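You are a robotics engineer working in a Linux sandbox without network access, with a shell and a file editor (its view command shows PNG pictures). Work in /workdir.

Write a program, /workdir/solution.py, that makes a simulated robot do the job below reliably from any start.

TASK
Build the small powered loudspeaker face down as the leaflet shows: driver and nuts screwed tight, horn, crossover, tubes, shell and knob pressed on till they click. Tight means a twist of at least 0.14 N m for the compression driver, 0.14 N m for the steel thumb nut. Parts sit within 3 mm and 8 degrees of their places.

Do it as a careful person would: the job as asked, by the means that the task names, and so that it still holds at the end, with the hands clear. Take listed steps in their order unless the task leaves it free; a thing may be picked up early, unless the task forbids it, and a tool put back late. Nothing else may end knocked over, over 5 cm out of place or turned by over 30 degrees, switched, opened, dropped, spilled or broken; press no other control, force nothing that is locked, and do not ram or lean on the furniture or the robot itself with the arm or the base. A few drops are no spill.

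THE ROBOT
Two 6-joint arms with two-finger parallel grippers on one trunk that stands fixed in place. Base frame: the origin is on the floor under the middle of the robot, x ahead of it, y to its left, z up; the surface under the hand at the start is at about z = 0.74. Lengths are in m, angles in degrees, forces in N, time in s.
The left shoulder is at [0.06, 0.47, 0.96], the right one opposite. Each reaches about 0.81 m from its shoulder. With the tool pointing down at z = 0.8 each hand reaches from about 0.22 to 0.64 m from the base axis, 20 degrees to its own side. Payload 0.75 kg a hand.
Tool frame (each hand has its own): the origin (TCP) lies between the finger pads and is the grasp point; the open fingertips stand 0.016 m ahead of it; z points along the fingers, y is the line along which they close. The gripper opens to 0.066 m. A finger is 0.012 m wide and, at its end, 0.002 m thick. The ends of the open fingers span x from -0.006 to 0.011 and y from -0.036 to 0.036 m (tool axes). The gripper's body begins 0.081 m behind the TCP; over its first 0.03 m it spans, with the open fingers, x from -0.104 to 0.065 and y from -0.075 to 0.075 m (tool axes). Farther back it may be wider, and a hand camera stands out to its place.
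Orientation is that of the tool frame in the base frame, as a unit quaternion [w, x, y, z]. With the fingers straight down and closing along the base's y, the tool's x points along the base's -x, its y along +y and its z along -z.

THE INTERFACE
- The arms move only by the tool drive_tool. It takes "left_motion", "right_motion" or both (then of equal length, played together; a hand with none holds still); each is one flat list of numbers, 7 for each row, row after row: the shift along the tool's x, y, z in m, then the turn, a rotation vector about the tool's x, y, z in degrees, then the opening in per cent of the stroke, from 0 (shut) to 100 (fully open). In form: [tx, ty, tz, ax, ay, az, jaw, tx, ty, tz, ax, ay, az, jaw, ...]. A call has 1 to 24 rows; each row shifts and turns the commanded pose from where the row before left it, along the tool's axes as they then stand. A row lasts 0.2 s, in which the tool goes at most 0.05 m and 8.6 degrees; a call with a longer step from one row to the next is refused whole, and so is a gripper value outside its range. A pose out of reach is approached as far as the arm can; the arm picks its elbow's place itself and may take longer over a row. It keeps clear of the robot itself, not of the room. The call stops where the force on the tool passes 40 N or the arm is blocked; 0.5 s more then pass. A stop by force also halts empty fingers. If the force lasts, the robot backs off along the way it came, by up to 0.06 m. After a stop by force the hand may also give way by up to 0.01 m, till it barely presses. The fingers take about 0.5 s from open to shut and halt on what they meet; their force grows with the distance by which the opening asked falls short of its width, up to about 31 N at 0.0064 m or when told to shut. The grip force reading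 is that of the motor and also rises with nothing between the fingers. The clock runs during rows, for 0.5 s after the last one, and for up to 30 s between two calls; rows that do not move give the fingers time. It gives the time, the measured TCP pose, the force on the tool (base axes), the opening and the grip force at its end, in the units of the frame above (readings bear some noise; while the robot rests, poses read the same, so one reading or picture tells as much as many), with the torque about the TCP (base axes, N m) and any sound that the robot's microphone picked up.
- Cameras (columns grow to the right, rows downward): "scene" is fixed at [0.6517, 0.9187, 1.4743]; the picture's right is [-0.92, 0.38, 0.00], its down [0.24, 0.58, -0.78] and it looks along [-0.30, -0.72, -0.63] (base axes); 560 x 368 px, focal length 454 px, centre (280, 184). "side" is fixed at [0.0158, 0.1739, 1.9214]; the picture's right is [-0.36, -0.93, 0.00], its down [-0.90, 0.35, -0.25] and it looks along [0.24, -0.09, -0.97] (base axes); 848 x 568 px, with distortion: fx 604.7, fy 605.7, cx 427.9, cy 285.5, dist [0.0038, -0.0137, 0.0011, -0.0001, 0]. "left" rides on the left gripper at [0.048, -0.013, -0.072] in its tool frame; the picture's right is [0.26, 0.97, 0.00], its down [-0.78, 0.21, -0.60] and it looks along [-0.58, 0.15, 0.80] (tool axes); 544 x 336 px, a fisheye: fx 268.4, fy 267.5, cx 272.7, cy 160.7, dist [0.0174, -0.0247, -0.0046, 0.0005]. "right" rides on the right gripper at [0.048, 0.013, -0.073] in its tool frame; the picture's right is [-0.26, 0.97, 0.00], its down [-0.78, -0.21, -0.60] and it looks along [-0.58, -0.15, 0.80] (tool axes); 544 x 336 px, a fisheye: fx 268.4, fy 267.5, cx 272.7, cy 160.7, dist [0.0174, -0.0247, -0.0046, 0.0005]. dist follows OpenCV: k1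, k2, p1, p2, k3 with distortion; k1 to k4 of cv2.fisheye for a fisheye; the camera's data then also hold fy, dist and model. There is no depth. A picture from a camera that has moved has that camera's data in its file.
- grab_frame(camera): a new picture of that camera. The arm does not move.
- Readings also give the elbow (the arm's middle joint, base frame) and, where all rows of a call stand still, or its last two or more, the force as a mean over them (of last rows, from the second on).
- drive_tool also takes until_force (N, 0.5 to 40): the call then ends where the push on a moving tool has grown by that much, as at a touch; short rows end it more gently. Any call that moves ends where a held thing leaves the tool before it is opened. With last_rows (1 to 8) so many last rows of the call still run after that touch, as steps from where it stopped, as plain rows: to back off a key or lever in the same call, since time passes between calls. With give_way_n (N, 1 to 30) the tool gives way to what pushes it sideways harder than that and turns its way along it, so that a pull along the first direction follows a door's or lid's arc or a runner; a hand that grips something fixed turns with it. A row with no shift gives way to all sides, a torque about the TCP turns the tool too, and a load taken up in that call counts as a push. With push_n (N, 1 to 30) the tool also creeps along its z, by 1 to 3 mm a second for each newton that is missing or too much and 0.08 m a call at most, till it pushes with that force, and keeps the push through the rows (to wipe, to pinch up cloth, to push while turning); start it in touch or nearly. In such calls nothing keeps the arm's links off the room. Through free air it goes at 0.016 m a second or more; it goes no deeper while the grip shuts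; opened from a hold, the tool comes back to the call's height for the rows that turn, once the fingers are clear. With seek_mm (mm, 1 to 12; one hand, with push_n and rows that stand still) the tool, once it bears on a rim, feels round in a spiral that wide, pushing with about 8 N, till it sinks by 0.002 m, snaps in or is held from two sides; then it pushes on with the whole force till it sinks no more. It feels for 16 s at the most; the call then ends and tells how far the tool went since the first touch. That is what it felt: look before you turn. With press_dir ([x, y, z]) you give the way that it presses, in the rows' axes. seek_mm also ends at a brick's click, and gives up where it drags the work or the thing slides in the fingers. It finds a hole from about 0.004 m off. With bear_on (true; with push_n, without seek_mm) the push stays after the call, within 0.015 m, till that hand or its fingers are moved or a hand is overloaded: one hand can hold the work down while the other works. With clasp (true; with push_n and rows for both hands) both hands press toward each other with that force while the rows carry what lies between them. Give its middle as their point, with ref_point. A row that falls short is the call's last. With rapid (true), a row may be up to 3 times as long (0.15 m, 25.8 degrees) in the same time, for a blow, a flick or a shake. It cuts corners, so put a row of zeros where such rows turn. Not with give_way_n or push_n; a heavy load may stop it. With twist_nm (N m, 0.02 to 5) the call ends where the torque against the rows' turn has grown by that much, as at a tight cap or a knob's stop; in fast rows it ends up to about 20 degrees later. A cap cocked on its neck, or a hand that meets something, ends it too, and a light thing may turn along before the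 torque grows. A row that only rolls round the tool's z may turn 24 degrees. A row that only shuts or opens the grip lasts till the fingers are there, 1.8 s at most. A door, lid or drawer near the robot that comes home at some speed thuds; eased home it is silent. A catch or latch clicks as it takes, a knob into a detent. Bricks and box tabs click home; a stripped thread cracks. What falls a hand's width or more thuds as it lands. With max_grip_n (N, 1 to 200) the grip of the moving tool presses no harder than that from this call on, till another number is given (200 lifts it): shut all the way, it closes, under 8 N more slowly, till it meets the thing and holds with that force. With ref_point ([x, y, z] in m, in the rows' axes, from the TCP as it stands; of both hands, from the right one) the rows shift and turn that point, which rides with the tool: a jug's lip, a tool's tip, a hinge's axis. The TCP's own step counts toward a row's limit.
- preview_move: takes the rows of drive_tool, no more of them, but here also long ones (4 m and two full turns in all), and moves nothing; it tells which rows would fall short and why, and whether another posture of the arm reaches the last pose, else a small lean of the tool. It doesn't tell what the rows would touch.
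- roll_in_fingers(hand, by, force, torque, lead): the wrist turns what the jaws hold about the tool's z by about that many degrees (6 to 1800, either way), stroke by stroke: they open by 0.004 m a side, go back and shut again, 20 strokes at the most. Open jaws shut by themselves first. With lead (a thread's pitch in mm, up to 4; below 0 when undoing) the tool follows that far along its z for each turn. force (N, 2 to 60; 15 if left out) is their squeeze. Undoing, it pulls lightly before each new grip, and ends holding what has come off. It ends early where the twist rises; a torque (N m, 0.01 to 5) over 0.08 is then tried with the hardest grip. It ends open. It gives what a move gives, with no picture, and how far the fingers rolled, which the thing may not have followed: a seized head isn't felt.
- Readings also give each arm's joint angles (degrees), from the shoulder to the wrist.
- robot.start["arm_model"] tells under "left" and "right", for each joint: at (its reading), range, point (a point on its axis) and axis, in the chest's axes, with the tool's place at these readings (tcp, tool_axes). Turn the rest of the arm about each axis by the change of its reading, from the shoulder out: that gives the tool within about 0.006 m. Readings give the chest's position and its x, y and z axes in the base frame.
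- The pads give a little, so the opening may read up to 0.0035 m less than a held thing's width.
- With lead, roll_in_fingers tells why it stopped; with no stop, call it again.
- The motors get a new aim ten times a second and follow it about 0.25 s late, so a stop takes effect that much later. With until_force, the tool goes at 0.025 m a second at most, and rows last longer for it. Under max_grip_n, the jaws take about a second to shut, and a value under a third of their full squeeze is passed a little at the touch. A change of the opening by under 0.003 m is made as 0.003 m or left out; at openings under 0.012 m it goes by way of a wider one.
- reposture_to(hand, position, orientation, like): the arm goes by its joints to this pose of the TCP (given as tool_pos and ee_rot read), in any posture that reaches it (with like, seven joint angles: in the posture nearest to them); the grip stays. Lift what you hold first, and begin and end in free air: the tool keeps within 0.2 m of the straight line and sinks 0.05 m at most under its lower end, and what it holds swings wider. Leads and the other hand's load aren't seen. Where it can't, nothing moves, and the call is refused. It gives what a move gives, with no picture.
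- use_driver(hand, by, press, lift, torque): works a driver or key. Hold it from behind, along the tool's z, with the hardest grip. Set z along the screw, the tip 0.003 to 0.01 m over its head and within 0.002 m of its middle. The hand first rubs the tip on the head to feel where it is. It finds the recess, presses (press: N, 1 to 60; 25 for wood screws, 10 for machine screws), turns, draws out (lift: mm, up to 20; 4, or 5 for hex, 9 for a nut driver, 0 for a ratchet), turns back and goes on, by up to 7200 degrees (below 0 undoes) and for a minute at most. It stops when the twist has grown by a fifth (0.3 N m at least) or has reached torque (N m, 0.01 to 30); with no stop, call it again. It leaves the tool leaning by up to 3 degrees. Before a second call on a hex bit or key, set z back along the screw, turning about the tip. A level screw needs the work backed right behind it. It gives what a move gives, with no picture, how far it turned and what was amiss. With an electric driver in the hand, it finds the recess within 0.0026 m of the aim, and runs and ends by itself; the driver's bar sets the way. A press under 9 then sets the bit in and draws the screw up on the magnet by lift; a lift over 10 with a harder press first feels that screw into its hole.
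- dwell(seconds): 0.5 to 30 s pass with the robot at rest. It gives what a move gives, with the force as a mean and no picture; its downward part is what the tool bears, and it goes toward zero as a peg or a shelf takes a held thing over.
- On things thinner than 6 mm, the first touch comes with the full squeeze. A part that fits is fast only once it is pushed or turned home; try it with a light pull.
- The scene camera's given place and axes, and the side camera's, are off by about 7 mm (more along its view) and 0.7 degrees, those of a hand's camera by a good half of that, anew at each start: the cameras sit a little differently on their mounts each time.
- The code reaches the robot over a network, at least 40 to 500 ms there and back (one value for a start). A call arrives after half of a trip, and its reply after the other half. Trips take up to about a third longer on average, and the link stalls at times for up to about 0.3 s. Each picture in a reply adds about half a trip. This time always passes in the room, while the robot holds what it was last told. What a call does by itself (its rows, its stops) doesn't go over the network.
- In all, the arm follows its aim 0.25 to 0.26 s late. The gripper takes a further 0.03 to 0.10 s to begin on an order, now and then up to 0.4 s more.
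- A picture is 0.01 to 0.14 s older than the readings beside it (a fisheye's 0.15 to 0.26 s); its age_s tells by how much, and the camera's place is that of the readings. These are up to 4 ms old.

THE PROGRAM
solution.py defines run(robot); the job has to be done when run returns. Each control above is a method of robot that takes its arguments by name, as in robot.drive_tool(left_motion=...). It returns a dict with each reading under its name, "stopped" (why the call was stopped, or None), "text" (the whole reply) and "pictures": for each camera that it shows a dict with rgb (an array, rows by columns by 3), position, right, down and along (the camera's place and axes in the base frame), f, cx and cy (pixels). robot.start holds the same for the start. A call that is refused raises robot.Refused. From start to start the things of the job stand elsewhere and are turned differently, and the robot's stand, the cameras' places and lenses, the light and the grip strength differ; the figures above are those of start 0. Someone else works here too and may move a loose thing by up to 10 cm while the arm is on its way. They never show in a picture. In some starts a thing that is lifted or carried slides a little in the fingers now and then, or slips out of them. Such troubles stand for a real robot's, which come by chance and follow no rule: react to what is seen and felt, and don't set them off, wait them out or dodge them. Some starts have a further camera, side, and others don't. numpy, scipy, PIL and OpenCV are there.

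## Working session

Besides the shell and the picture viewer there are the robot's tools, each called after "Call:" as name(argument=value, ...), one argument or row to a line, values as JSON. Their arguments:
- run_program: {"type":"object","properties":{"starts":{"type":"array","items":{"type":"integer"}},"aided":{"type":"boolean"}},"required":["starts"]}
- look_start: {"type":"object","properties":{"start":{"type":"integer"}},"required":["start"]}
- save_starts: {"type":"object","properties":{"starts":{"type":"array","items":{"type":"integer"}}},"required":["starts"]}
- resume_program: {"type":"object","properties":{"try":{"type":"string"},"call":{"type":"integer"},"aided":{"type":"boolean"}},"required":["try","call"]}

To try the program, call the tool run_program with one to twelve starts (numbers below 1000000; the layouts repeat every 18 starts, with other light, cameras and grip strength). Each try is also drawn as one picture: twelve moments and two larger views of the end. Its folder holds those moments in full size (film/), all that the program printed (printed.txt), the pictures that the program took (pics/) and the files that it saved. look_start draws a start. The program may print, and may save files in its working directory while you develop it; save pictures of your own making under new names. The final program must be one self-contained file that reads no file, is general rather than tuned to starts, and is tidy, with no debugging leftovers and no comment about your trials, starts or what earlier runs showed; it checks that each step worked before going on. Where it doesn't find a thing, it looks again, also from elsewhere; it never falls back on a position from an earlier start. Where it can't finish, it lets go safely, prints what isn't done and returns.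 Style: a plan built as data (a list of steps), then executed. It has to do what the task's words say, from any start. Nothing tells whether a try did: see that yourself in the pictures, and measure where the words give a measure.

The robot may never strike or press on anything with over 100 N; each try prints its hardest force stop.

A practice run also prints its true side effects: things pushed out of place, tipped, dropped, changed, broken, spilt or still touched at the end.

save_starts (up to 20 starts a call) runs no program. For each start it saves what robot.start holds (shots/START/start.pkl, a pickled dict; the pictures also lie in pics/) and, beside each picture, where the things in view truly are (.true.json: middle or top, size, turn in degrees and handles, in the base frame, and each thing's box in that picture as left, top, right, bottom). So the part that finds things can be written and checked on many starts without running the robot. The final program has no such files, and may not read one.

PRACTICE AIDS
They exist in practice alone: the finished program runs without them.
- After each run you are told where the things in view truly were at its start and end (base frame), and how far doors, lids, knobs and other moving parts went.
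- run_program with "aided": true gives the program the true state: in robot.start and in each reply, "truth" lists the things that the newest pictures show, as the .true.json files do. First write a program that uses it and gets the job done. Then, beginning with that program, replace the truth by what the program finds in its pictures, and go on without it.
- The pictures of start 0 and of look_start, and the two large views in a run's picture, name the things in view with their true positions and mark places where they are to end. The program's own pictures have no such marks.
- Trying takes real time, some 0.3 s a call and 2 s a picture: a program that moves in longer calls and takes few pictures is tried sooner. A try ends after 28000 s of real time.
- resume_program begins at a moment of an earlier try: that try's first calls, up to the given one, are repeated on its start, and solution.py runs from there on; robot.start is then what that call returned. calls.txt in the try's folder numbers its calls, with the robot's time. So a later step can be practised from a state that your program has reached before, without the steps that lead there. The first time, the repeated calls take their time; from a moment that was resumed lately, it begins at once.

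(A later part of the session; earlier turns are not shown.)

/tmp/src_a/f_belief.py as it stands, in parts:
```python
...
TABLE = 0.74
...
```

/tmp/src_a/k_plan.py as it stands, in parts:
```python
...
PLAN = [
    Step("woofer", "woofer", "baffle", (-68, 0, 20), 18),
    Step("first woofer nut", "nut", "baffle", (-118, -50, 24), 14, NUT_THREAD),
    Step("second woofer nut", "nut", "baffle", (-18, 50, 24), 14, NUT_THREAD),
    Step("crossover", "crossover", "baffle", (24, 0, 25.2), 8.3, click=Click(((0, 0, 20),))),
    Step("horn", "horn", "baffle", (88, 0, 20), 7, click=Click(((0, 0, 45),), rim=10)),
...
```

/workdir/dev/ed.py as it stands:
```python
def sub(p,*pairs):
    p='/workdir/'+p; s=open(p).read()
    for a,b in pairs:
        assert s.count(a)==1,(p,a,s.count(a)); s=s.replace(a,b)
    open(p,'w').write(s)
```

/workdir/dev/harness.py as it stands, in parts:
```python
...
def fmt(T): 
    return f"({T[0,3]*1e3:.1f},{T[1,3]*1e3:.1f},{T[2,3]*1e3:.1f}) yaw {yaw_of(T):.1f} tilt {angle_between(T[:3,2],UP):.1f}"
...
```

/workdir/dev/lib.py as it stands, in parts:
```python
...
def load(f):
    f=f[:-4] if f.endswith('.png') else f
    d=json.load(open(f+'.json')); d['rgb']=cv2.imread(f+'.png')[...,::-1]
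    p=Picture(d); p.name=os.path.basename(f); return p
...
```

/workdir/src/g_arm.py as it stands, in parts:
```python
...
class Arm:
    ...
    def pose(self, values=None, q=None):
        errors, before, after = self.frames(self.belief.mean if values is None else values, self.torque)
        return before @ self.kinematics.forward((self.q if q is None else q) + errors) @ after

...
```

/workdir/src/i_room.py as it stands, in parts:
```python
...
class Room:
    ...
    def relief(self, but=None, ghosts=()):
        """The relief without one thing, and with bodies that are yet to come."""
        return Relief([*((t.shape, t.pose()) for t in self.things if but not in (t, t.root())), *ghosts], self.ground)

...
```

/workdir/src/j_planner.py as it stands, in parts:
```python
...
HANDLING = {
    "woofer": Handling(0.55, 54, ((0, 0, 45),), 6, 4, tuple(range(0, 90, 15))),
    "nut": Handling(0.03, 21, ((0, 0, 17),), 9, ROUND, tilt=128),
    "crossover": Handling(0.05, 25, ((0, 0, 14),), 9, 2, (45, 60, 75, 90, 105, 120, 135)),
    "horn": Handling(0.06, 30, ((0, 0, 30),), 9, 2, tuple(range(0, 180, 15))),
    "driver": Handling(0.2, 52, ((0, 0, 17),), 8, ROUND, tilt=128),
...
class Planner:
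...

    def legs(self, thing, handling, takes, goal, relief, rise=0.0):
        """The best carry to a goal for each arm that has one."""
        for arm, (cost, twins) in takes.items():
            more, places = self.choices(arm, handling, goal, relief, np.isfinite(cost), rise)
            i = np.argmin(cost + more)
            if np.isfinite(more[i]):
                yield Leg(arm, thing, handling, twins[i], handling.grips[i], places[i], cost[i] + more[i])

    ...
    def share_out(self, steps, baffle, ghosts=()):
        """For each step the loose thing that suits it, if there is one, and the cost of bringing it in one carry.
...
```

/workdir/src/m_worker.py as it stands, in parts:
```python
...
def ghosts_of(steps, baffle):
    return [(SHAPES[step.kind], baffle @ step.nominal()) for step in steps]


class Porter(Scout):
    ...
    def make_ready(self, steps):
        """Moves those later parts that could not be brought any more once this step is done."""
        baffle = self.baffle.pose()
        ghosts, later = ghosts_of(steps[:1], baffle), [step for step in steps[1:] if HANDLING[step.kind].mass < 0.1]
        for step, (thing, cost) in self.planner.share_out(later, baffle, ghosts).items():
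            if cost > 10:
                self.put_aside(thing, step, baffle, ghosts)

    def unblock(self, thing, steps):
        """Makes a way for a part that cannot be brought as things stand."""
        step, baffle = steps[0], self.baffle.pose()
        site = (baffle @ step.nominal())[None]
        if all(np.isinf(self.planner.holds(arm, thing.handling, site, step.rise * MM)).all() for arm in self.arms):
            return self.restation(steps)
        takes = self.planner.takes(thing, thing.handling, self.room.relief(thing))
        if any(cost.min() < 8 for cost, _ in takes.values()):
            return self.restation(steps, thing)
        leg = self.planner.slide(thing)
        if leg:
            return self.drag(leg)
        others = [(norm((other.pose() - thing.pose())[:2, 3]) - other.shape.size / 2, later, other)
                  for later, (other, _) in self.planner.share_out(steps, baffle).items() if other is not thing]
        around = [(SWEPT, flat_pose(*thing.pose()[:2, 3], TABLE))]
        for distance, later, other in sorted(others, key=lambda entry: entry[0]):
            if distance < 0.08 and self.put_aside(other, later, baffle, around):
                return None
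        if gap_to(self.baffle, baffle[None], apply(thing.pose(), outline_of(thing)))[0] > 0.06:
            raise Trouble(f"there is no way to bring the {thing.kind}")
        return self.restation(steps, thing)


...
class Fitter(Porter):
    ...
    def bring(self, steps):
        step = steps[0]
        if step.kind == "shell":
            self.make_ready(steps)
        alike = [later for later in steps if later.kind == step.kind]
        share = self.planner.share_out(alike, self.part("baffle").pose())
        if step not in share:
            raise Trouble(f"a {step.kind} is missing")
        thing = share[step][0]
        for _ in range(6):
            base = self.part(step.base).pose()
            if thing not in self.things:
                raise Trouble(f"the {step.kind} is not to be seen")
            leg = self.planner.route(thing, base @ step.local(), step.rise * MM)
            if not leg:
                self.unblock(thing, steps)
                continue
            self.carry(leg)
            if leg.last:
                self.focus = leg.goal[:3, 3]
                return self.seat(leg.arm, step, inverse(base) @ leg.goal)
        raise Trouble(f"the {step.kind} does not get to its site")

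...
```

```bash
cd /workdir; cat dev/fz.py; cat dev/build.py; cat dev/harness.py
```

```text
"""fz.py procs first last | fz.py 1 seed.. : planner fuzz (noise, moved things, drops, tube flips)"""
import os; os.environ["OMP_NUM_THREADS"]=os.environ["OPENBLAS_NUM_THREADS"]="1"
from p4 import *
import io,contextlib
POOL=[]
def shuffle(w,rng):
    if not POOL:
        for s in range(18):
            tr=start_truth(s); b=[T for k,T in tr if k=='baffle'][0]
            POOL.extend((k,T[:2,3]-b[:2,3]) for k,T in tr if k!='baffle')
    b=w.baffle.pose(); rest=sorted((t for t in w.things if t is not w.baffle),key=lambda t:-t.shape.size); old={t:t.pose() for t in rest}
    for t in rest: w.things.remove(t)
    for t in rest:
        free=w.room.free(w.room.relief()); ps=[p for k,p in POOL if k==t.kind]; skin=t.shape.skin(.005)
        for i in range(2000):
            p=ps[rng.integers(len(ps))]+b[:2,3]+rng.normal(0,.015,2)
            P=flat_pose(*p,TABLE,rng.uniform(0,360))@(resting(t.shape,90) if t.kind=='tube' else np.eye(4))
            if free[cells_of(apply(P,skin))].min()>(.016 if i<1500 else .005) and p[0]<.71: break
        else: P=old[t]
        t.put(None,P,ON_TABLE); w.things.append(t)
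def fuzz(seed,show=False):
    rng=np.random.default_rng(seed); s=seed%18; w=load_found(27 if s==9 else s); out=[]
    def jog(T,mm,deg): return slid(T,np.array([[*rng.normal(0,mm*MM,2),rng.normal(0,deg)]]))[0]
    for t in w.things: t.put(None,jog(t.pose(),2,1.5),ON_TABLE)
    if seed>=1000: shuffle(w,rng)
    ev={int(rng.integers(0,22)):'move',int(rng.integers(0,22)):'drop',int(rng.integers(0,22)):'move'}; n=[0]; bad={t for t in w.things if t.kind=='tube' and rng.random()<.6}
    def tl(T): return '%.0f'%angle_between(-T[:3,2],UP)
    def fits(t,T,gap):
        free=w.room.free(w.room.relief(t)); p=apply(T,t.shape.skin(.005)); return free[cells_of(p)].min()>gap
    def event(leg):
        t=leg.thing; kind=ev.get(n[0]); n[0]+=1; T=t.pose()
        if not kind or apply(T,t.shape.corners)[:,2].min()>TABLE+.004: return
        for _ in range(200):
            if kind=='move':
                a=rng.uniform(0,7); d=rng.uniform(.04,.1); P=pose((d*np.cos(a),d*np.sin(a),0))@T; gap=.008
            else:
                gap=.003; u=rng.random()
                if t.handling.turns==ROUND and t.kind!='driver':
                    P=flat_pose(*(T[:2,3]+rng.normal(0,.03,2)),TABLE,rng.uniform(0,360))@resting(t.shape,90 if u<.6 or t.kind=='tube' else 0 if u<.85 else 180)
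                else: P=jog(T,12,12)
            if fits(t,P,gap):
                t.put(None,P,ON_TABLE); out.append(f'[{kind} {t.kind} {fmt(P)}]'); raise Trouble(kind)
    def carry(leg,tag=''):
        if leg.thing.kind!='baffle': event(leg)
        else:
            here=leg.thing.pose(); sh=np.r_[(leg.goal-here)[:2,3],wrap(yaw_of(leg.goal)-yaw_of(here))]
            for t in w.things:
                if t.root() is not leg.thing:
                    g=gap_to(leg.thing,slid(here,np.outer(np.linspace(0,1,41),sh)),apply(t.pose(),outline_of(t)))
                    if g.min()<min(.006,g[0]-.004): out.append(f'!SWEEP {t.kind} {g.min()*1e3:.0f}!')
        out.append(f"{tag}{leg.thing.kind[:3]}{leg.arm.hand[0].upper()}{tl(leg.thing.pose()@leg.twin@leg.grip)}/{tl(leg.goal@leg.grip)}{'' if leg.last else '>'}"); leg.thing.put(None,jog(leg.goal,*((3,2) if tag else (1,1))),ON_TABLE); w.cur=leg.thing
    def seat(arm,step,site):
        t=w.cur; t.put(w.part(step.base),site,SEATED); w.placed[step]=t; w.sites[step]=site; w.progress[step]=Progress(); w.arms[0].clicks+=t not in bad; bad.discard(t)
        w.baffle.put(None,jog(w.baffle.pose(),1,.4),ON_TABLE)
    def screw(step):
        a,y,sp=w.planner.stroke(w.placed[step]); out.append(f'({a and a.hand[0]}{sp:.0f})')
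        if sp<50: w.restation(PLAN[PLAN.index(step):]); raise Trouble('no room to turn')
    def press_on(step):
        if step.kind=='shell': pass
    nop=lambda *a:None
    w.carry,w.seat,w.drag,w.screw,w.inspect,w.press_on=carry,seat,lambda leg:carry(leg,'~'),screw,nop,nop; t0=time.process_time()
    def persist(action,steps):
        same=0
        for attempt in range(TRIES):
            before=len(out)
            try: return action(steps)
            except Trouble as e:
                last=e; same=same+1 if len(out)==before else 0
                if str(e) not in('move','drop','the tube does not click'): out.append(f'!{e}!')
                if same==2: break
        raise Trouble(f'{steps[0].name}: {last}')
    res='ok'
    try:
        persist(w.restation,PLAN)
        for i,st in enumerate(PLAN):
            persist(w.fit,PLAN[i:])
            if st.kind=='shell' and all(np.isinf(min(w.planner.poke(a,apply(w.placed[st].pose(),np.array(p)*MM),0)[1] for a in w.arms)) for p in st.click.points): out.append('!nopoke!')
    except Trouble as e:
        res='FAIL '+str(e); show_room(w.room,f'/tmp/fz{seed}.png'); del w.carry,w.seat,w.drag,w.screw,w.inspect,w.press_on; pickle.dump(w,open(f'/tmp/fz{seed}.pkl','wb'))
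    except Exception:
        import traceback; res='CRASH '+traceback.format_exc()[-400:]
    print(seed,s,res,'%.0fs'%(time.process_time()-t0),'|',' '.join(out),flush=True)
if __name__=='__main__':
    from multiprocessing import Pool
    a=sys.argv[2:]; seeds=range(int(a[0]),int(a[2])) if len(a)==3 and a[1]=='to' else list(map(int,a))
    Pool(int(sys.argv[1]),maxtasksperchild=4).map(fuzz,seeds,1)
"""build.py [dev]: write solution.py (self-contained), or the dev wrapper"""
import glob,re,sys,ast,collections
if 'dev' in sys.argv:
    open('/workdir/solution.py','w').write('''import os,sys
os.environ["OMP_NUM_THREADS"]=os.environ["OPENBLAS_NUM_THREADS"]="1"
sys.path.insert(0,'/workdir/dev')
from harness import *
def run(robot): dev_run(robot)
'''); sys.exit()
parts=[open('/workdir/dev/header.txt').read().rstrip('\n')+'\n']
body='\n\n\n'.join(''.join(l for l in open(f) if not re.match(r'\s*log\(',l)).strip('\n') for f in sorted(glob.glob('/workdir/src/*.py')))
text=parts[0]+'\n'+body+'\n'
open('/workdir/solution.py','w').write(text)
tree=ast.parse(text)
for i,l in enumerate(text.split('\n'),1):
    if len(l)>120: print('long',i,len(l),l.strip()[:50])
words=collections.Counter(re.findall(r'\w+',text))
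for n in ast.walk(tree):
    if isinstance(n,(ast.FunctionDef,ast.ClassDef)) and words[n.name]<2 and n.name not in('run','__init__','__len__'): print('unused',n.name)
    if isinstance(n,ast.Name) and isinstance(n.ctx,ast.Store) and words[n.id]<2: print('unused',n.id)
    if isinstance(n,ast.Attribute) and isinstance(n.ctx,ast.Store) and words[n.attr]<2: print('unused attr',n.attr)
    if isinstance(n,ast.FunctionDef):
        loads={m.id for m in ast.walk(n) if isinstance(m,ast.Name) and isinstance(m.ctx,ast.Load)}
        for m in ast.walk(n):
            if isinstance(m,ast.Name) and isinstance(m.ctx,ast.Store) and m.id not in loads and m.id!='_': print('unused local',n.name,m.id)
        for a in n.args.args:
            if a.arg not in loads and a.arg!='self': print('unused arg',n.name,a.arg)
print(len(text.split('\n')),'lines')
"""dev harness: logging wrapper, truth helpers"""
from lib import *
NAMES={'speaker baffle':'baffle','woofer':'woofer','amplifier plate':'amplifier','tweeter horn':'horn','compression driver':'driver','crossover board':'crossover','steel thumb nut':'nut','yellow volume knob':'knob','red port tube':'tube','rear shell':'shell'}
def true_pose(t):
    x,y,z=t['centre']; n=NAMES[t['name']]
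    if n=='tube' and t['tilt']>45: return flat_pose(x,y,z,t['yaw'])@pose(rotation=about('x',90))@pose((0,0,-.0275))
    T=flat_pose(x,y,t['foot_top_z'][0] if t['foot_top_z'][0]>.742 else .74,t['yaw'])
    return T@pose((-.015,0,0)) if n=='shell' else T
def start_truth(s):
    th={}
    for c in('side','scene','left','right'):
        for t in json.load(open(f'/workdir/shots/{s%18}/pics/000_{c}.true.json'))['things']:
            if t['name'] in NAMES: th[(t['name'],tuple(t['centre']))]=t
    return [(NAMES[t['name']],true_pose(t)) for t in th.values()]
def start_no(): return int(os.getcwd().split('start')[-1].split('_')[0])
def truth_of(rep):
    t=rep.get('truth') or []
    return t['things'] if isinstance(t,dict) else t
LOG=None
def log(*a):
    global LOG
    if LOG is None: LOG=open('log.txt','a')
    print(*a,file=LOG,flush=True)
import re,signal
LIMIT=[2100]
def _dog(*a): raise RuntimeError('watchdog')
try: signal.signal(signal.SIGVTALRM,_dog)
except ValueError: pass
def extra(text):
    return ' | '.join(l for l in text.split('\n') if l and not re.match(r'(stopped in|left_|right_|chest|clock|left joints allow|right joints allow|truth)',l))[:600]
class Rec:
    def __init__(s,robot,n=0):
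        s.r=robot; s.log=[]; s.start=robot.start; s.Refused=robot.Refused; s.n=n; s.truth=truth_of(robot.start)
    def __getattr__(s,name):
        if name.startswith('__'): raise AttributeError(name)
        def f(**kw):
            signal.setitimer(signal.ITIMER_VIRTUAL,0)
            if s.n>LIMIT[0]: raise RuntimeError('call limit')
            r=getattr(s.r,name)(**kw); s.n+=1; signal.setitimer(signal.ITIMER_VIRTUAL,200)
            if name=='grab_frame':
                with open('calls.pkl','ab') as fh: pickle.dump((s.n,name,kw,{'pictures':r['pictures'],'truth':truth_of(r)}),fh)
            else:
                with open('calls.pkl','ab') as fh: pickle.dump((s.n,name,kw,{k:v for k,v in r.items() if k not in('pictures','truth')},[(a.load,a.pushing) for a in getattr(s,'arms',[])]),fh)
            if name=='grab_frame': s.truth=truth_of(r)
            else:
                h=kw.get('hand') or ('left' if 'left_motion' in kw else 'right')
                o={k:(len(v)//7 if k.endswith('motion') else np.round(v,2).tolist() if not isinstance(v,str) else v) for k,v in kw.items()}
                log(f"  #{s.n} t={r.get('clock')} {name} {o} pos={r.get(h+'_tool_pos')} F={r.get(h+'_wrist_force')} M={r.get(h+'_moment')} w={r.get(h+'_grip_width')} g={r.get(h+'_finger_force')} {'STOP '+str(r['stopped']) if r['stopped'] else ''} {extra(r['text'])}")
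            return r
        return f
def fmt(T): 
    return f"({T[0,3]*1e3:.1f},{T[1,3]*1e3:.1f},{T[2,3]*1e3:.1f}) yaw {yaw_of(T):.1f} tilt {angle_between(T[:3,2],UP):.1f}"
def true_room(room,things):
    b=[t for t in things if t.kind=='baffle'][0].pose()
    X,Y=np.meshgrid(CORNER[0]+CELL*np.arange(CELLS[0]),CORNER[1]+CELL*np.arange(CELLS[1]),indexing='ij')
    room.top=(X>max(b[0,3]-.26,.19))&(X<b[0,3]+.3)&(Y>-.54)&(Y<.66)
    lx=b[0,3]+.19
    room.ground=np.maximum(room.ground,np.where((X>lx)&(abs(Y-b[1,3])<.28),np.minimum(.745+(X-lx)*1.4,1.01),0)).astype(np.float32)
    room.top&=room.ground<.741
def show_room(room,f=None,extra=()):
    h=room.relief().heights; im=cv2.applyColorMap(np.clip((h-.74)/.13*255,0,255).astype(np.uint8),cv2.COLORMAP_TURBO)
    im[(h<.741)&room.top]=(200,230,200)
    for t,T in extra:
        p=apply(T,outline_of(t)); im[cells_of(p)]=0; cv2.polylines(im,[cv2.convexHull(np.stack(cells_of(p)[::-1],1).astype(np.int32))],True,(0,0,0))
    im=im[130:450,150:800][::-1,::-1].copy()
    if f: cv2.imwrite(f,im)
    return im

def rel(a,b): return (step_of(inverse(a)@b)*[1e3,1e3,1e3,57.3,57.3,57.3]).round(1)
def versus(robot,t):
    """estimate minus truth: x,y,z(foot),yaw, true tilt"""
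    c=[u for u in getattr(robot,'truth',[]) if NAMES.get(u['name'])==t.kind]
    if not c: return ''
    T=t.pose(); P=apply(T,t.shape.corners); mid=apply(T,(t.shape.corners.min(0)+t.shape.corners.max(0))/2)
    u=min(c,key=lambda u:norm(mid-u['centre'])); d=(mid-u['centre'])*1e3; h=HANDLING[t.kind]
    return f"[{d[0]:.0f},{d[1]:.0f},{d[2]:.0f}"+(f",{wrap(yaw_of(T)-u['yaw'],360/h.turns):.0f}d" if h.turns<ROUND else '')+(f" tilt {angle_between(T[:3,2],UP):.0f}/{u['tilt']}" if u['tilt'] not in(0,90) or t.parent is not None and not isinstance(t.parent,Thing) else '')+']'
_absorb=Eyes.absorb
def absorb(self,arm,picture,*a,**k):
    t=time.process_time(); r=_absorb(self,arm,picture,*a,**k); n=getattr(self.robot,'n',0)
    os.makedirs('fit',exist_ok=True); cv2.imwrite(f'fit/{n:04d}_{arm.hand}.jpg',draw(picture,r.seen.values()),[cv2.IMWRITE_JPEG_QUALITY,85])
    pickle.dump((arm.hand,arm.camera(),arm.pose(),arm.opening,[(u.kind,u.pose(),u is arm.held,u.parent is not None) for u in self.things],getattr(self.robot,'truth',[]),picture.data),open(f'fit/{n:04d}.pkl','wb'))
    log(f"  #{n} look {arm.hand} {time.process_time()-t:.1f}s",' '.join(f'{t.kind[:4]}:{e.support():.2f}/{e.weight.sum():.0f}{versus(self.robot,t)}' for t,e in r.seen.items()))
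    return r
Eyes.absorb=absorb
def brief(v):
    if isinstance(v,Leg): return f'Leg({v.arm.hand} {v.thing.kind} tilt {angle_between(-(v.thing.pose()@v.twin@v.grip)[:3,2],UP):.0f} from {fmt(v.thing.pose())} to {fmt(v.goal)} cost {v.cost:.1f} last={v.last})'
    if isinstance(v,Arm): return v.hand
    if isinstance(v,Thing): return v.kind
    if isinstance(v,Step): return v.name
    if isinstance(v,list) and v and isinstance(v[0],Step): return v[0].name
    if isinstance(v,np.ndarray) and v.shape==(4,4): return fmt(v)
    if isinstance(v,(float,int,str)): return str(v)
    return '_'
def trace(cls,*names):
    for name in names:
        def wrapped(self,*a,_f=getattr(cls,name),_n=name,**k):
            log(f'{_n}',' '.join(brief(v) for v in a)); return _f(self,*a,**k)
        setattr(cls,name,wrapped)
Worker=Fitter; trace(Porter,'carry','lay','drag','restation','unblock'); trace(Scout,'take_stock'); trace(Fitter,'seat','screw','fit','press_on','release')
_let=Worker.let_go
def let_go(arm,parent,anchor,spread):
    log('let_go: held vs anchor',rel((parent.pose() if parent else np.eye(4))@anchor,arm.held.pose())); return _let(arm,parent,anchor,spread)
Porter.let_go=staticmethod(let_go)
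def holders(w): return (w.eyes,*w.arms)
def save(w,tag=''):
    r=w.eyes.robot; w.n=r.n; st=w.start; w.start=None
    for o in holders(w): o.robot=None
    pickle.dump(w,open(f'cp{r.n}.pkl','wb')); log('CHECKPOINT',r.n,tag)
    for o in holders(w): o.robot=r
    w.start=st
def restore(robot,f):
    w=pickle.load(open(f,'rb')); r=Rec(robot,w.n); r.arms=w.arms
    for o in holders(w): o.robot=r
    return w
_persist=Fitter.persist
def persist(self,action,steps):
    save(self,steps[0].name); return _persist(self,action,steps)
Fitter.persist=persist
def dev_run(robot,resume=None,until=None):
    """the whole job, or from a checkpoint; until = name of first step not to do"""
    import traceback
    try:
        if resume: w=restore(robot,resume)
        else:
            pickle.dump(dict(robot.start),open('start.pkl','wb')); r=Rec(robot); w=Fitter(r); r.arms=w.arms; w.take_over(); tr=start_truth(start_no()); E=[]
            for t in w.things:
                c=t.shape.corners.mean(0); d,T=min(((norm(apply(t.pose(),c)-apply(T,c)),T) for k,T in tr if k==t.kind),key=lambda x:x[0])
                E.append(f"{t.kind[:3]}{d*1e3:.0f}"+(f"/{wrap(yaw_of(t.pose())-yaw_of(T),360/t.handling.turns):.0f}" if t.handling.turns<ROUND else ''))
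            log('SURVEY',' '.join(E),[t.kind for t in w.missing]); show_room(w.room,'room.png')
        if until=='survey': return
        if not w.done and not w.placed: w.persist(w.restation,PLAN)
        for i,st in enumerate(PLAN):
            if st.name==until: break
            if st not in w.done: w.persist(w.fit,PLAN[i:])
        save(w,'end'); w.release()
        for a in w.arms: w.park(a)
        log('FINISHED',w.arms[0].reply['clock'],w.arms[1].reply['clock']); print('finished')
    except Exception: log('CRASH',traceback.format_exc()); print('crash')

_init=Picture.__init__
def init(self,data,room=None): _init(self,data,room or Room([])); self.data=data
Picture.__init__=init
class Frame: pass
def frames(run,only=None):
    fs=[f for f in sorted(glob.glob(f'/workdir/runs/{run}/fit/*.pkl')) if '0000' not in f]; ps=[f for f in sorted(glob.glob(f'/workdir/runs/{run}/pics/*.png')) if '/000_' not in f]
    for i,f in enumerate(fs):
        n=int(f[-8:-4])
        if only is not None and n not in only: continue
        d=pickle.load(open(f,'rb')); F=Frame(); F.n=n; F.run=run; F.hand,F.camera,F.tool,F.opening,F.things,F.truth=d[:6]
        F.picture=Picture(d[6]) if len(d)>6 else load(ps[i]); F.picture.pose=F.camera; v=inverse(F.camera); ap=pose((0,F.opening/2,0))
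        F.fingers=[(FINGER,v@F.tool@ap),(FINGER,v@F.tool@MIRROR@ap)]; F.bodies=[(k,v@T) for k,T,*_ in F.things]
        yield F
import lib; lib.log=lambda *a:log(*a); lib.rel=rel; lib.fmt=fmt
DROP=[0,None]
_follow=Arm.follow
DROPS={}
def follow(self,path,rest=0,**o):
    if DROP[0] and self.held and self.load and len(path)>9 and sys._getframe(3).f_code.co_name=='fly' and self.opening>.005:
        if DROP[1] is None: DROP[1]=np.random.default_rng(start_no())
        kind=self.held.kind; p=DROP[0] if self.held.handling.turns==ROUND else 2.5*DROP[0] if kind not in DROPS else 0
        if DROP[1].random()<p and sys._getframe(6).f_code.co_name!='release':
            DROPS[kind]=1; k=int(DROP[1].integers(4,min(len(path)-2,26))); d=self.drive; n=[0]
            def drive(rows,**oo):
                rows=[list(r) for r in rows]
                for i,r in enumerate(rows):
                    if n[0]+i>=k-2: r[6]=min(100*(self.width+.014)/STROKE,100)
                n[0]+=len(rows); return d(rows,**oo)
            self.brace(); self.drive=drive
            try: _follow(self,path[:k+1])
            finally: del self.drive
            log('INJECTED DROP',kind,fmt(self.held.pose())); self.aim_jaws(self.opening); self.still(2); return self.grip(0)
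    return _follow(self,path,rest,**o)
Arm.follow=follow
import fcntl,gc
def _locked(f):
    def g(*a,**k):
        with open(f'/tmp/heavy{os.getpid()//2%3}.lock','w') as fh:
            fcntl.flock(fh,fcntl.LOCK_EX); r=f(*a,**k); gc.collect(); return r
    return g
Scout.find_missing=_locked(Scout.find_missing); Scout.find_baffle=_locked(Scout.find_baffle)
```

```bash
cd /workdir; cp -r src old/src_027_a; cat > /tmp/e.py <<'E'
import sys; sys.path.insert(0,'/workdir/dev')
from ed import sub
sub('src/m_worker.py',
('''        """Moves those later parts that could not be brought any more once this step is done."""
        baffle = self.baffle.pose()
        ghosts, later = ghosts_of(steps[:1], baffle), [step for step in steps[1:] if HANDLING[step.kind].mass < 0.1]
        for step, (thing, cost) in self.planner.share_out(later, baffle, ghosts).items():
            if cost > 10:
''','''        """Moves those later parts that would be hard to bring once this step is done."""
        baffle = self.baffle.pose()
        ghosts, later = ghosts_of(steps[:1], baffle), [step for step in steps[1:] if HANDLING[step.kind].mass < 0.25]
        for step, (thing, cost) in self.planner.share_out(later, baffle, ghosts).items():
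            if cost > 10 and (steps[0].kind == "shell" or self.planner.access(thing, ghosts) > 8 > self.planner.access(thing)):
'''),
('''        if step.kind == "shell":
            self.make_ready(steps)
''','''        self.make_ready(steps)
'''),
('''        takes = self.planner.takes(thing, thing.handling, self.room.relief(thing))
        if any(cost.min() < 8 for cost, _ in takes.values()):
''','''        if self.planner.can_take(thing):
'''))
sub('src/m_worker.py',('''(steps[0].kind == "shell" or self.planner.access(thing, ghosts) > 8 > self.planner.access(thing)):''','''(steps[0].kind == "shell" or self.planner.walls_in(ghosts, thing)):'''))
sub('src/j_planner.py',
('''    def legs(self, thing, handling, takes, goal''','''    def can_take(self, thing, ghosts=()):
        takes = self.takes(thing, thing.handling, self.room.relief(thing, ghosts))
        return any(cost.min() < 8 for cost, _ in takes.values())

    def walls_in(self, ghosts, thing):
        return self.can_take(thing) and not self.can_take(thing, ghosts)

    def legs(self, thing, handling, takes, goal'''))
E
python3 /tmp/e.py; pkill -f sv.py; cd dev; time python3 fz.py 2 1009 0 9 3 | cut -c1-700
```

```text
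1009 1 FAIL second woofer nut: there is no way to bring the nut 31s | tubL2/2> ~bafL8/8 wooR24/24 nutL16/16 (l330) !there is no way to bring the nut! !there is no way to bring the nut!
0 0 ok 42s | horR0/0> nutR0/0> knoL0/0> ~bafL0/0 wooR32/32 nutL40/40 (l330) nutL8/8 (l319) croR32/32 horR0/0 driR0/0 (r329) tubR42/48 tubR48/42> [move tube (295.7,-230.6,753.3) yaw -40.2 tilt 90.0] tubR2/2> [drop tube (327.7,-288.0,753.3) yaw 5.8 tilt 90.0] tubR10/10> [move tube (444.8,-136.7,753.3) yaw -39.3 tilt 90.0] tubR2/2> tubR50/40 tubR50/40> tubR0/0 nutL8/8> sheL0/0 ampR24/24 nutL16/16 (l320) nutR8/8 (r329) knoL8/8
9 9 ok 34s | wooR32/32> horR0/0> driR24/24> tubR42/48> nutL0/0> nutR0/0> ~bafL8/8 wooR8/8 nutL0/0 (l329) nutL40/40> nutL24/24 (r179) croR0/0 horR0/0 [move driver (583.4,-121.2,740.0) yaw 29.2 tilt 0.0] [move driver (649.7,-68.0,740.0) yaw 29.2 tilt 0.0] ~driR48/48 driR24/24 (r330) tubR0/0 [drop tube (499.7,-237.2,753.3) yaw 171.2 tilt 90.0] ~tubR0/0 tubR2/2> tubR42/48 sheL16/16 ~ampR24/24 ampR16/16 nutL8/8 (l329) nutR0/0 (r330) knoL32/32
3 3 ok 36s | tubL2/2> ~bafL0/0 wooR32/32 nutL0/0 (l320) nutL24/24 (l329) [move crossover (438.0,-532.9,740.0) yaw -121.6 tilt 0.0] croR8/8 horR8/8 driR0/0 (r329) tubL50/40> tubR16/16 tubR2/2> tubR50/40 nutL0/0> sheL0/0 ampR0/0> ampR24/24 nutL0/0 (l329) nutR16/16 (r319) [drop knob (323.6,-247.4,740.0) yaw -24.5 tilt 0.0] knoR24/24
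real	1m19.651s
user	2m23.384s
sys	0m0.743s
```

```bash
cd /workdir/dev; cat > /tmp/q.py <<'E'
import sys; sys.path.insert(0,'/workdir/dev')
from p4 import *
w=pickle.load(open('/tmp/fz1009.pkl','rb'))
for t in w.things: print(t.kind,fmt(t.pose()),t.parent and t.parent.kind, w.planner.can_take(t) if not t.parent else '')
nuts=[t for t in w.things if t.kind=='nut' and not t.parent]
print(w.planner.share_out(PLAN[2:],w.baffle.pose()).values())
E
python3 /tmp/q.py; python3 -c "
import cv2; im=cv2.imread('/tmp/fz1009.png'); cv2.imwrite('/workdir/view/a.png',cv2.resize(im,None,fx=1.5,fy=1.5))"
```

```text
baffle (396.2,13.3,740.0) yaw -73.0 tilt 0.0 None True
shell (408.4,408.6,740.0) yaw 166.0 tilt 0.0 None True
amplifier (580.0,-434.7,740.0) yaw -140.8 tilt 0.0 None True
woofer (376.3,78.3,760.0) yaw 17.0 tilt 0.0 baffle 
crossover (302.3,-353.9,740.0) yaw 88.4 tilt 0.0 None True
horn (313.0,-186.8,740.0) yaw 133.3 tilt 0.0 None True
driver (402.6,-435.7,740.0) yaw 43.2 tilt 0.0 None True
tube (282.8,-470.7,753.3) yaw 2.5 tilt 90.0 None True
tube (387.4,563.3,753.3) yaw 59.1 tilt 90.0 None True
nut (313.8,111.5,764.0) yaw -28.0 tilt 0.0 baffle 
nut (274.5,-12.9,740.0) yaw 169.6 tilt 0.0 None True
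nut (586.1,40.7,740.0) yaw 35.5 tilt 0.0 None False
nut (382.4,-282.2,740.0) yaw -165.9 tilt 0.0 None True
knob (285.0,182.1,740.0) yaw -103.1 tilt 0.0 None True
dict_values([(<lib.Thing object at 0x7f847a800230>, np.float64(20.0)), (<lib.Thing object at 0x7f8494e48aa0>, np.float64(0.23569936381512804)), (<lib.Thing object at 0x7f8494e86430>, np.float64(0.2799819602967086)), (<lib.Thing object at 0x7f847a7d0c30>, np.float64(0.3297396295872861)), (<lib.Thing object at 0x7f847aeffbf0>, np.float64(0.03234984001173955)), (<lib.Thing object at 0x7f8494e61260>, np.float64(0.02488669545384199)), (<lib.Thing object at 0x7f847aa7e550>, np.float64(7.3768607554190275)), (<lib.Thing object at 0x7f847a9aa9c0>, np.float64(10.652987442745873)), (<lib.Thing object at 0x7f847a7f82d0>, np.float64(1.0972275070296513)), (<lib.Thing object at 0x7f847a7f8190>, np.float64(2.2089894739877636)), (<lib.Thing object at 0x7f8494ec7bd0>, np.float64(1.9147555324178538))])
```

View /workdir/view/a.png

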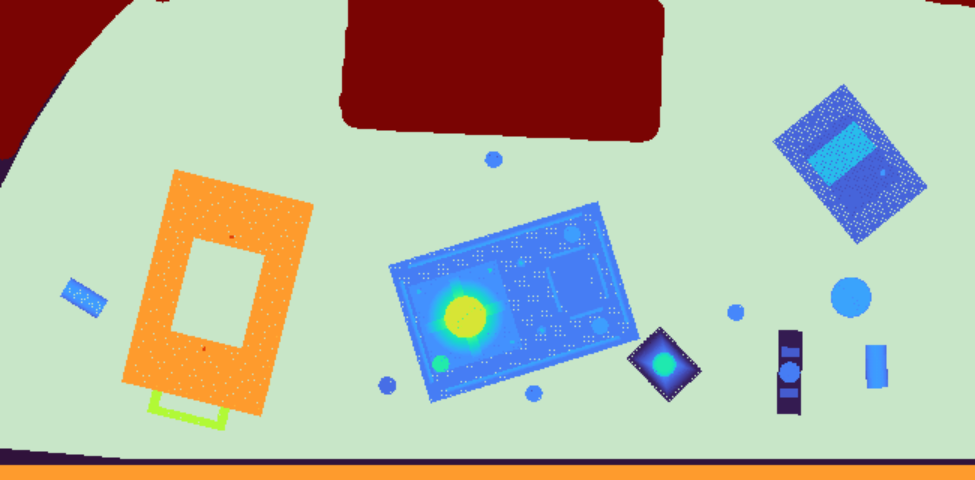

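```bash
cd /workdir/dev; cat > /tmp/q.py <<'E'
import sys; sys.path.insert(0,'/workdir/dev')
from p4 import *
w=pickle.load(open('/tmp/fz1009.pkl','rb'))
n=[t for t in w.things if t.kind=='nut' and t.pose()[0,3]>.55][0]
P=w.planner
def c(ghosts=()): return [round(float(cost.min()),1) for cost,_ in P.takes(n,n.handling,w.room.relief(n,ghosts)).values()]
print(c())
wo=[t for t in w.things if t.kind=='woofer'][0]; w.things.remove(wo); print(c()); print(c(ghosts_of(PLAN[:1],w.baffle.pose())))
b=w.baffle; w.things.remove(b); print(c())
w.room.ground[:]=TABLE; print(c())
E
python3 /tmp/q.py
```

```text
[inf, inf]
[inf, inf]
[inf, inf]
[3.3, inf]
[2.7, inf]
```

```bash
cd /workdir; python3 dev/build.py; cp solution.py old/solution_027_untested.py; python3 dev/build.py dev; cat solution.py
```

```text
2631 lines
import os,sys
os.environ["OMP_NUM_THREADS"]=os.environ["OPENBLAS_NUM_THREADS"]="1"
sys.path.insert(0,'/workdir/dev')
from harness import *
def run(robot): dev_run(robot)
```

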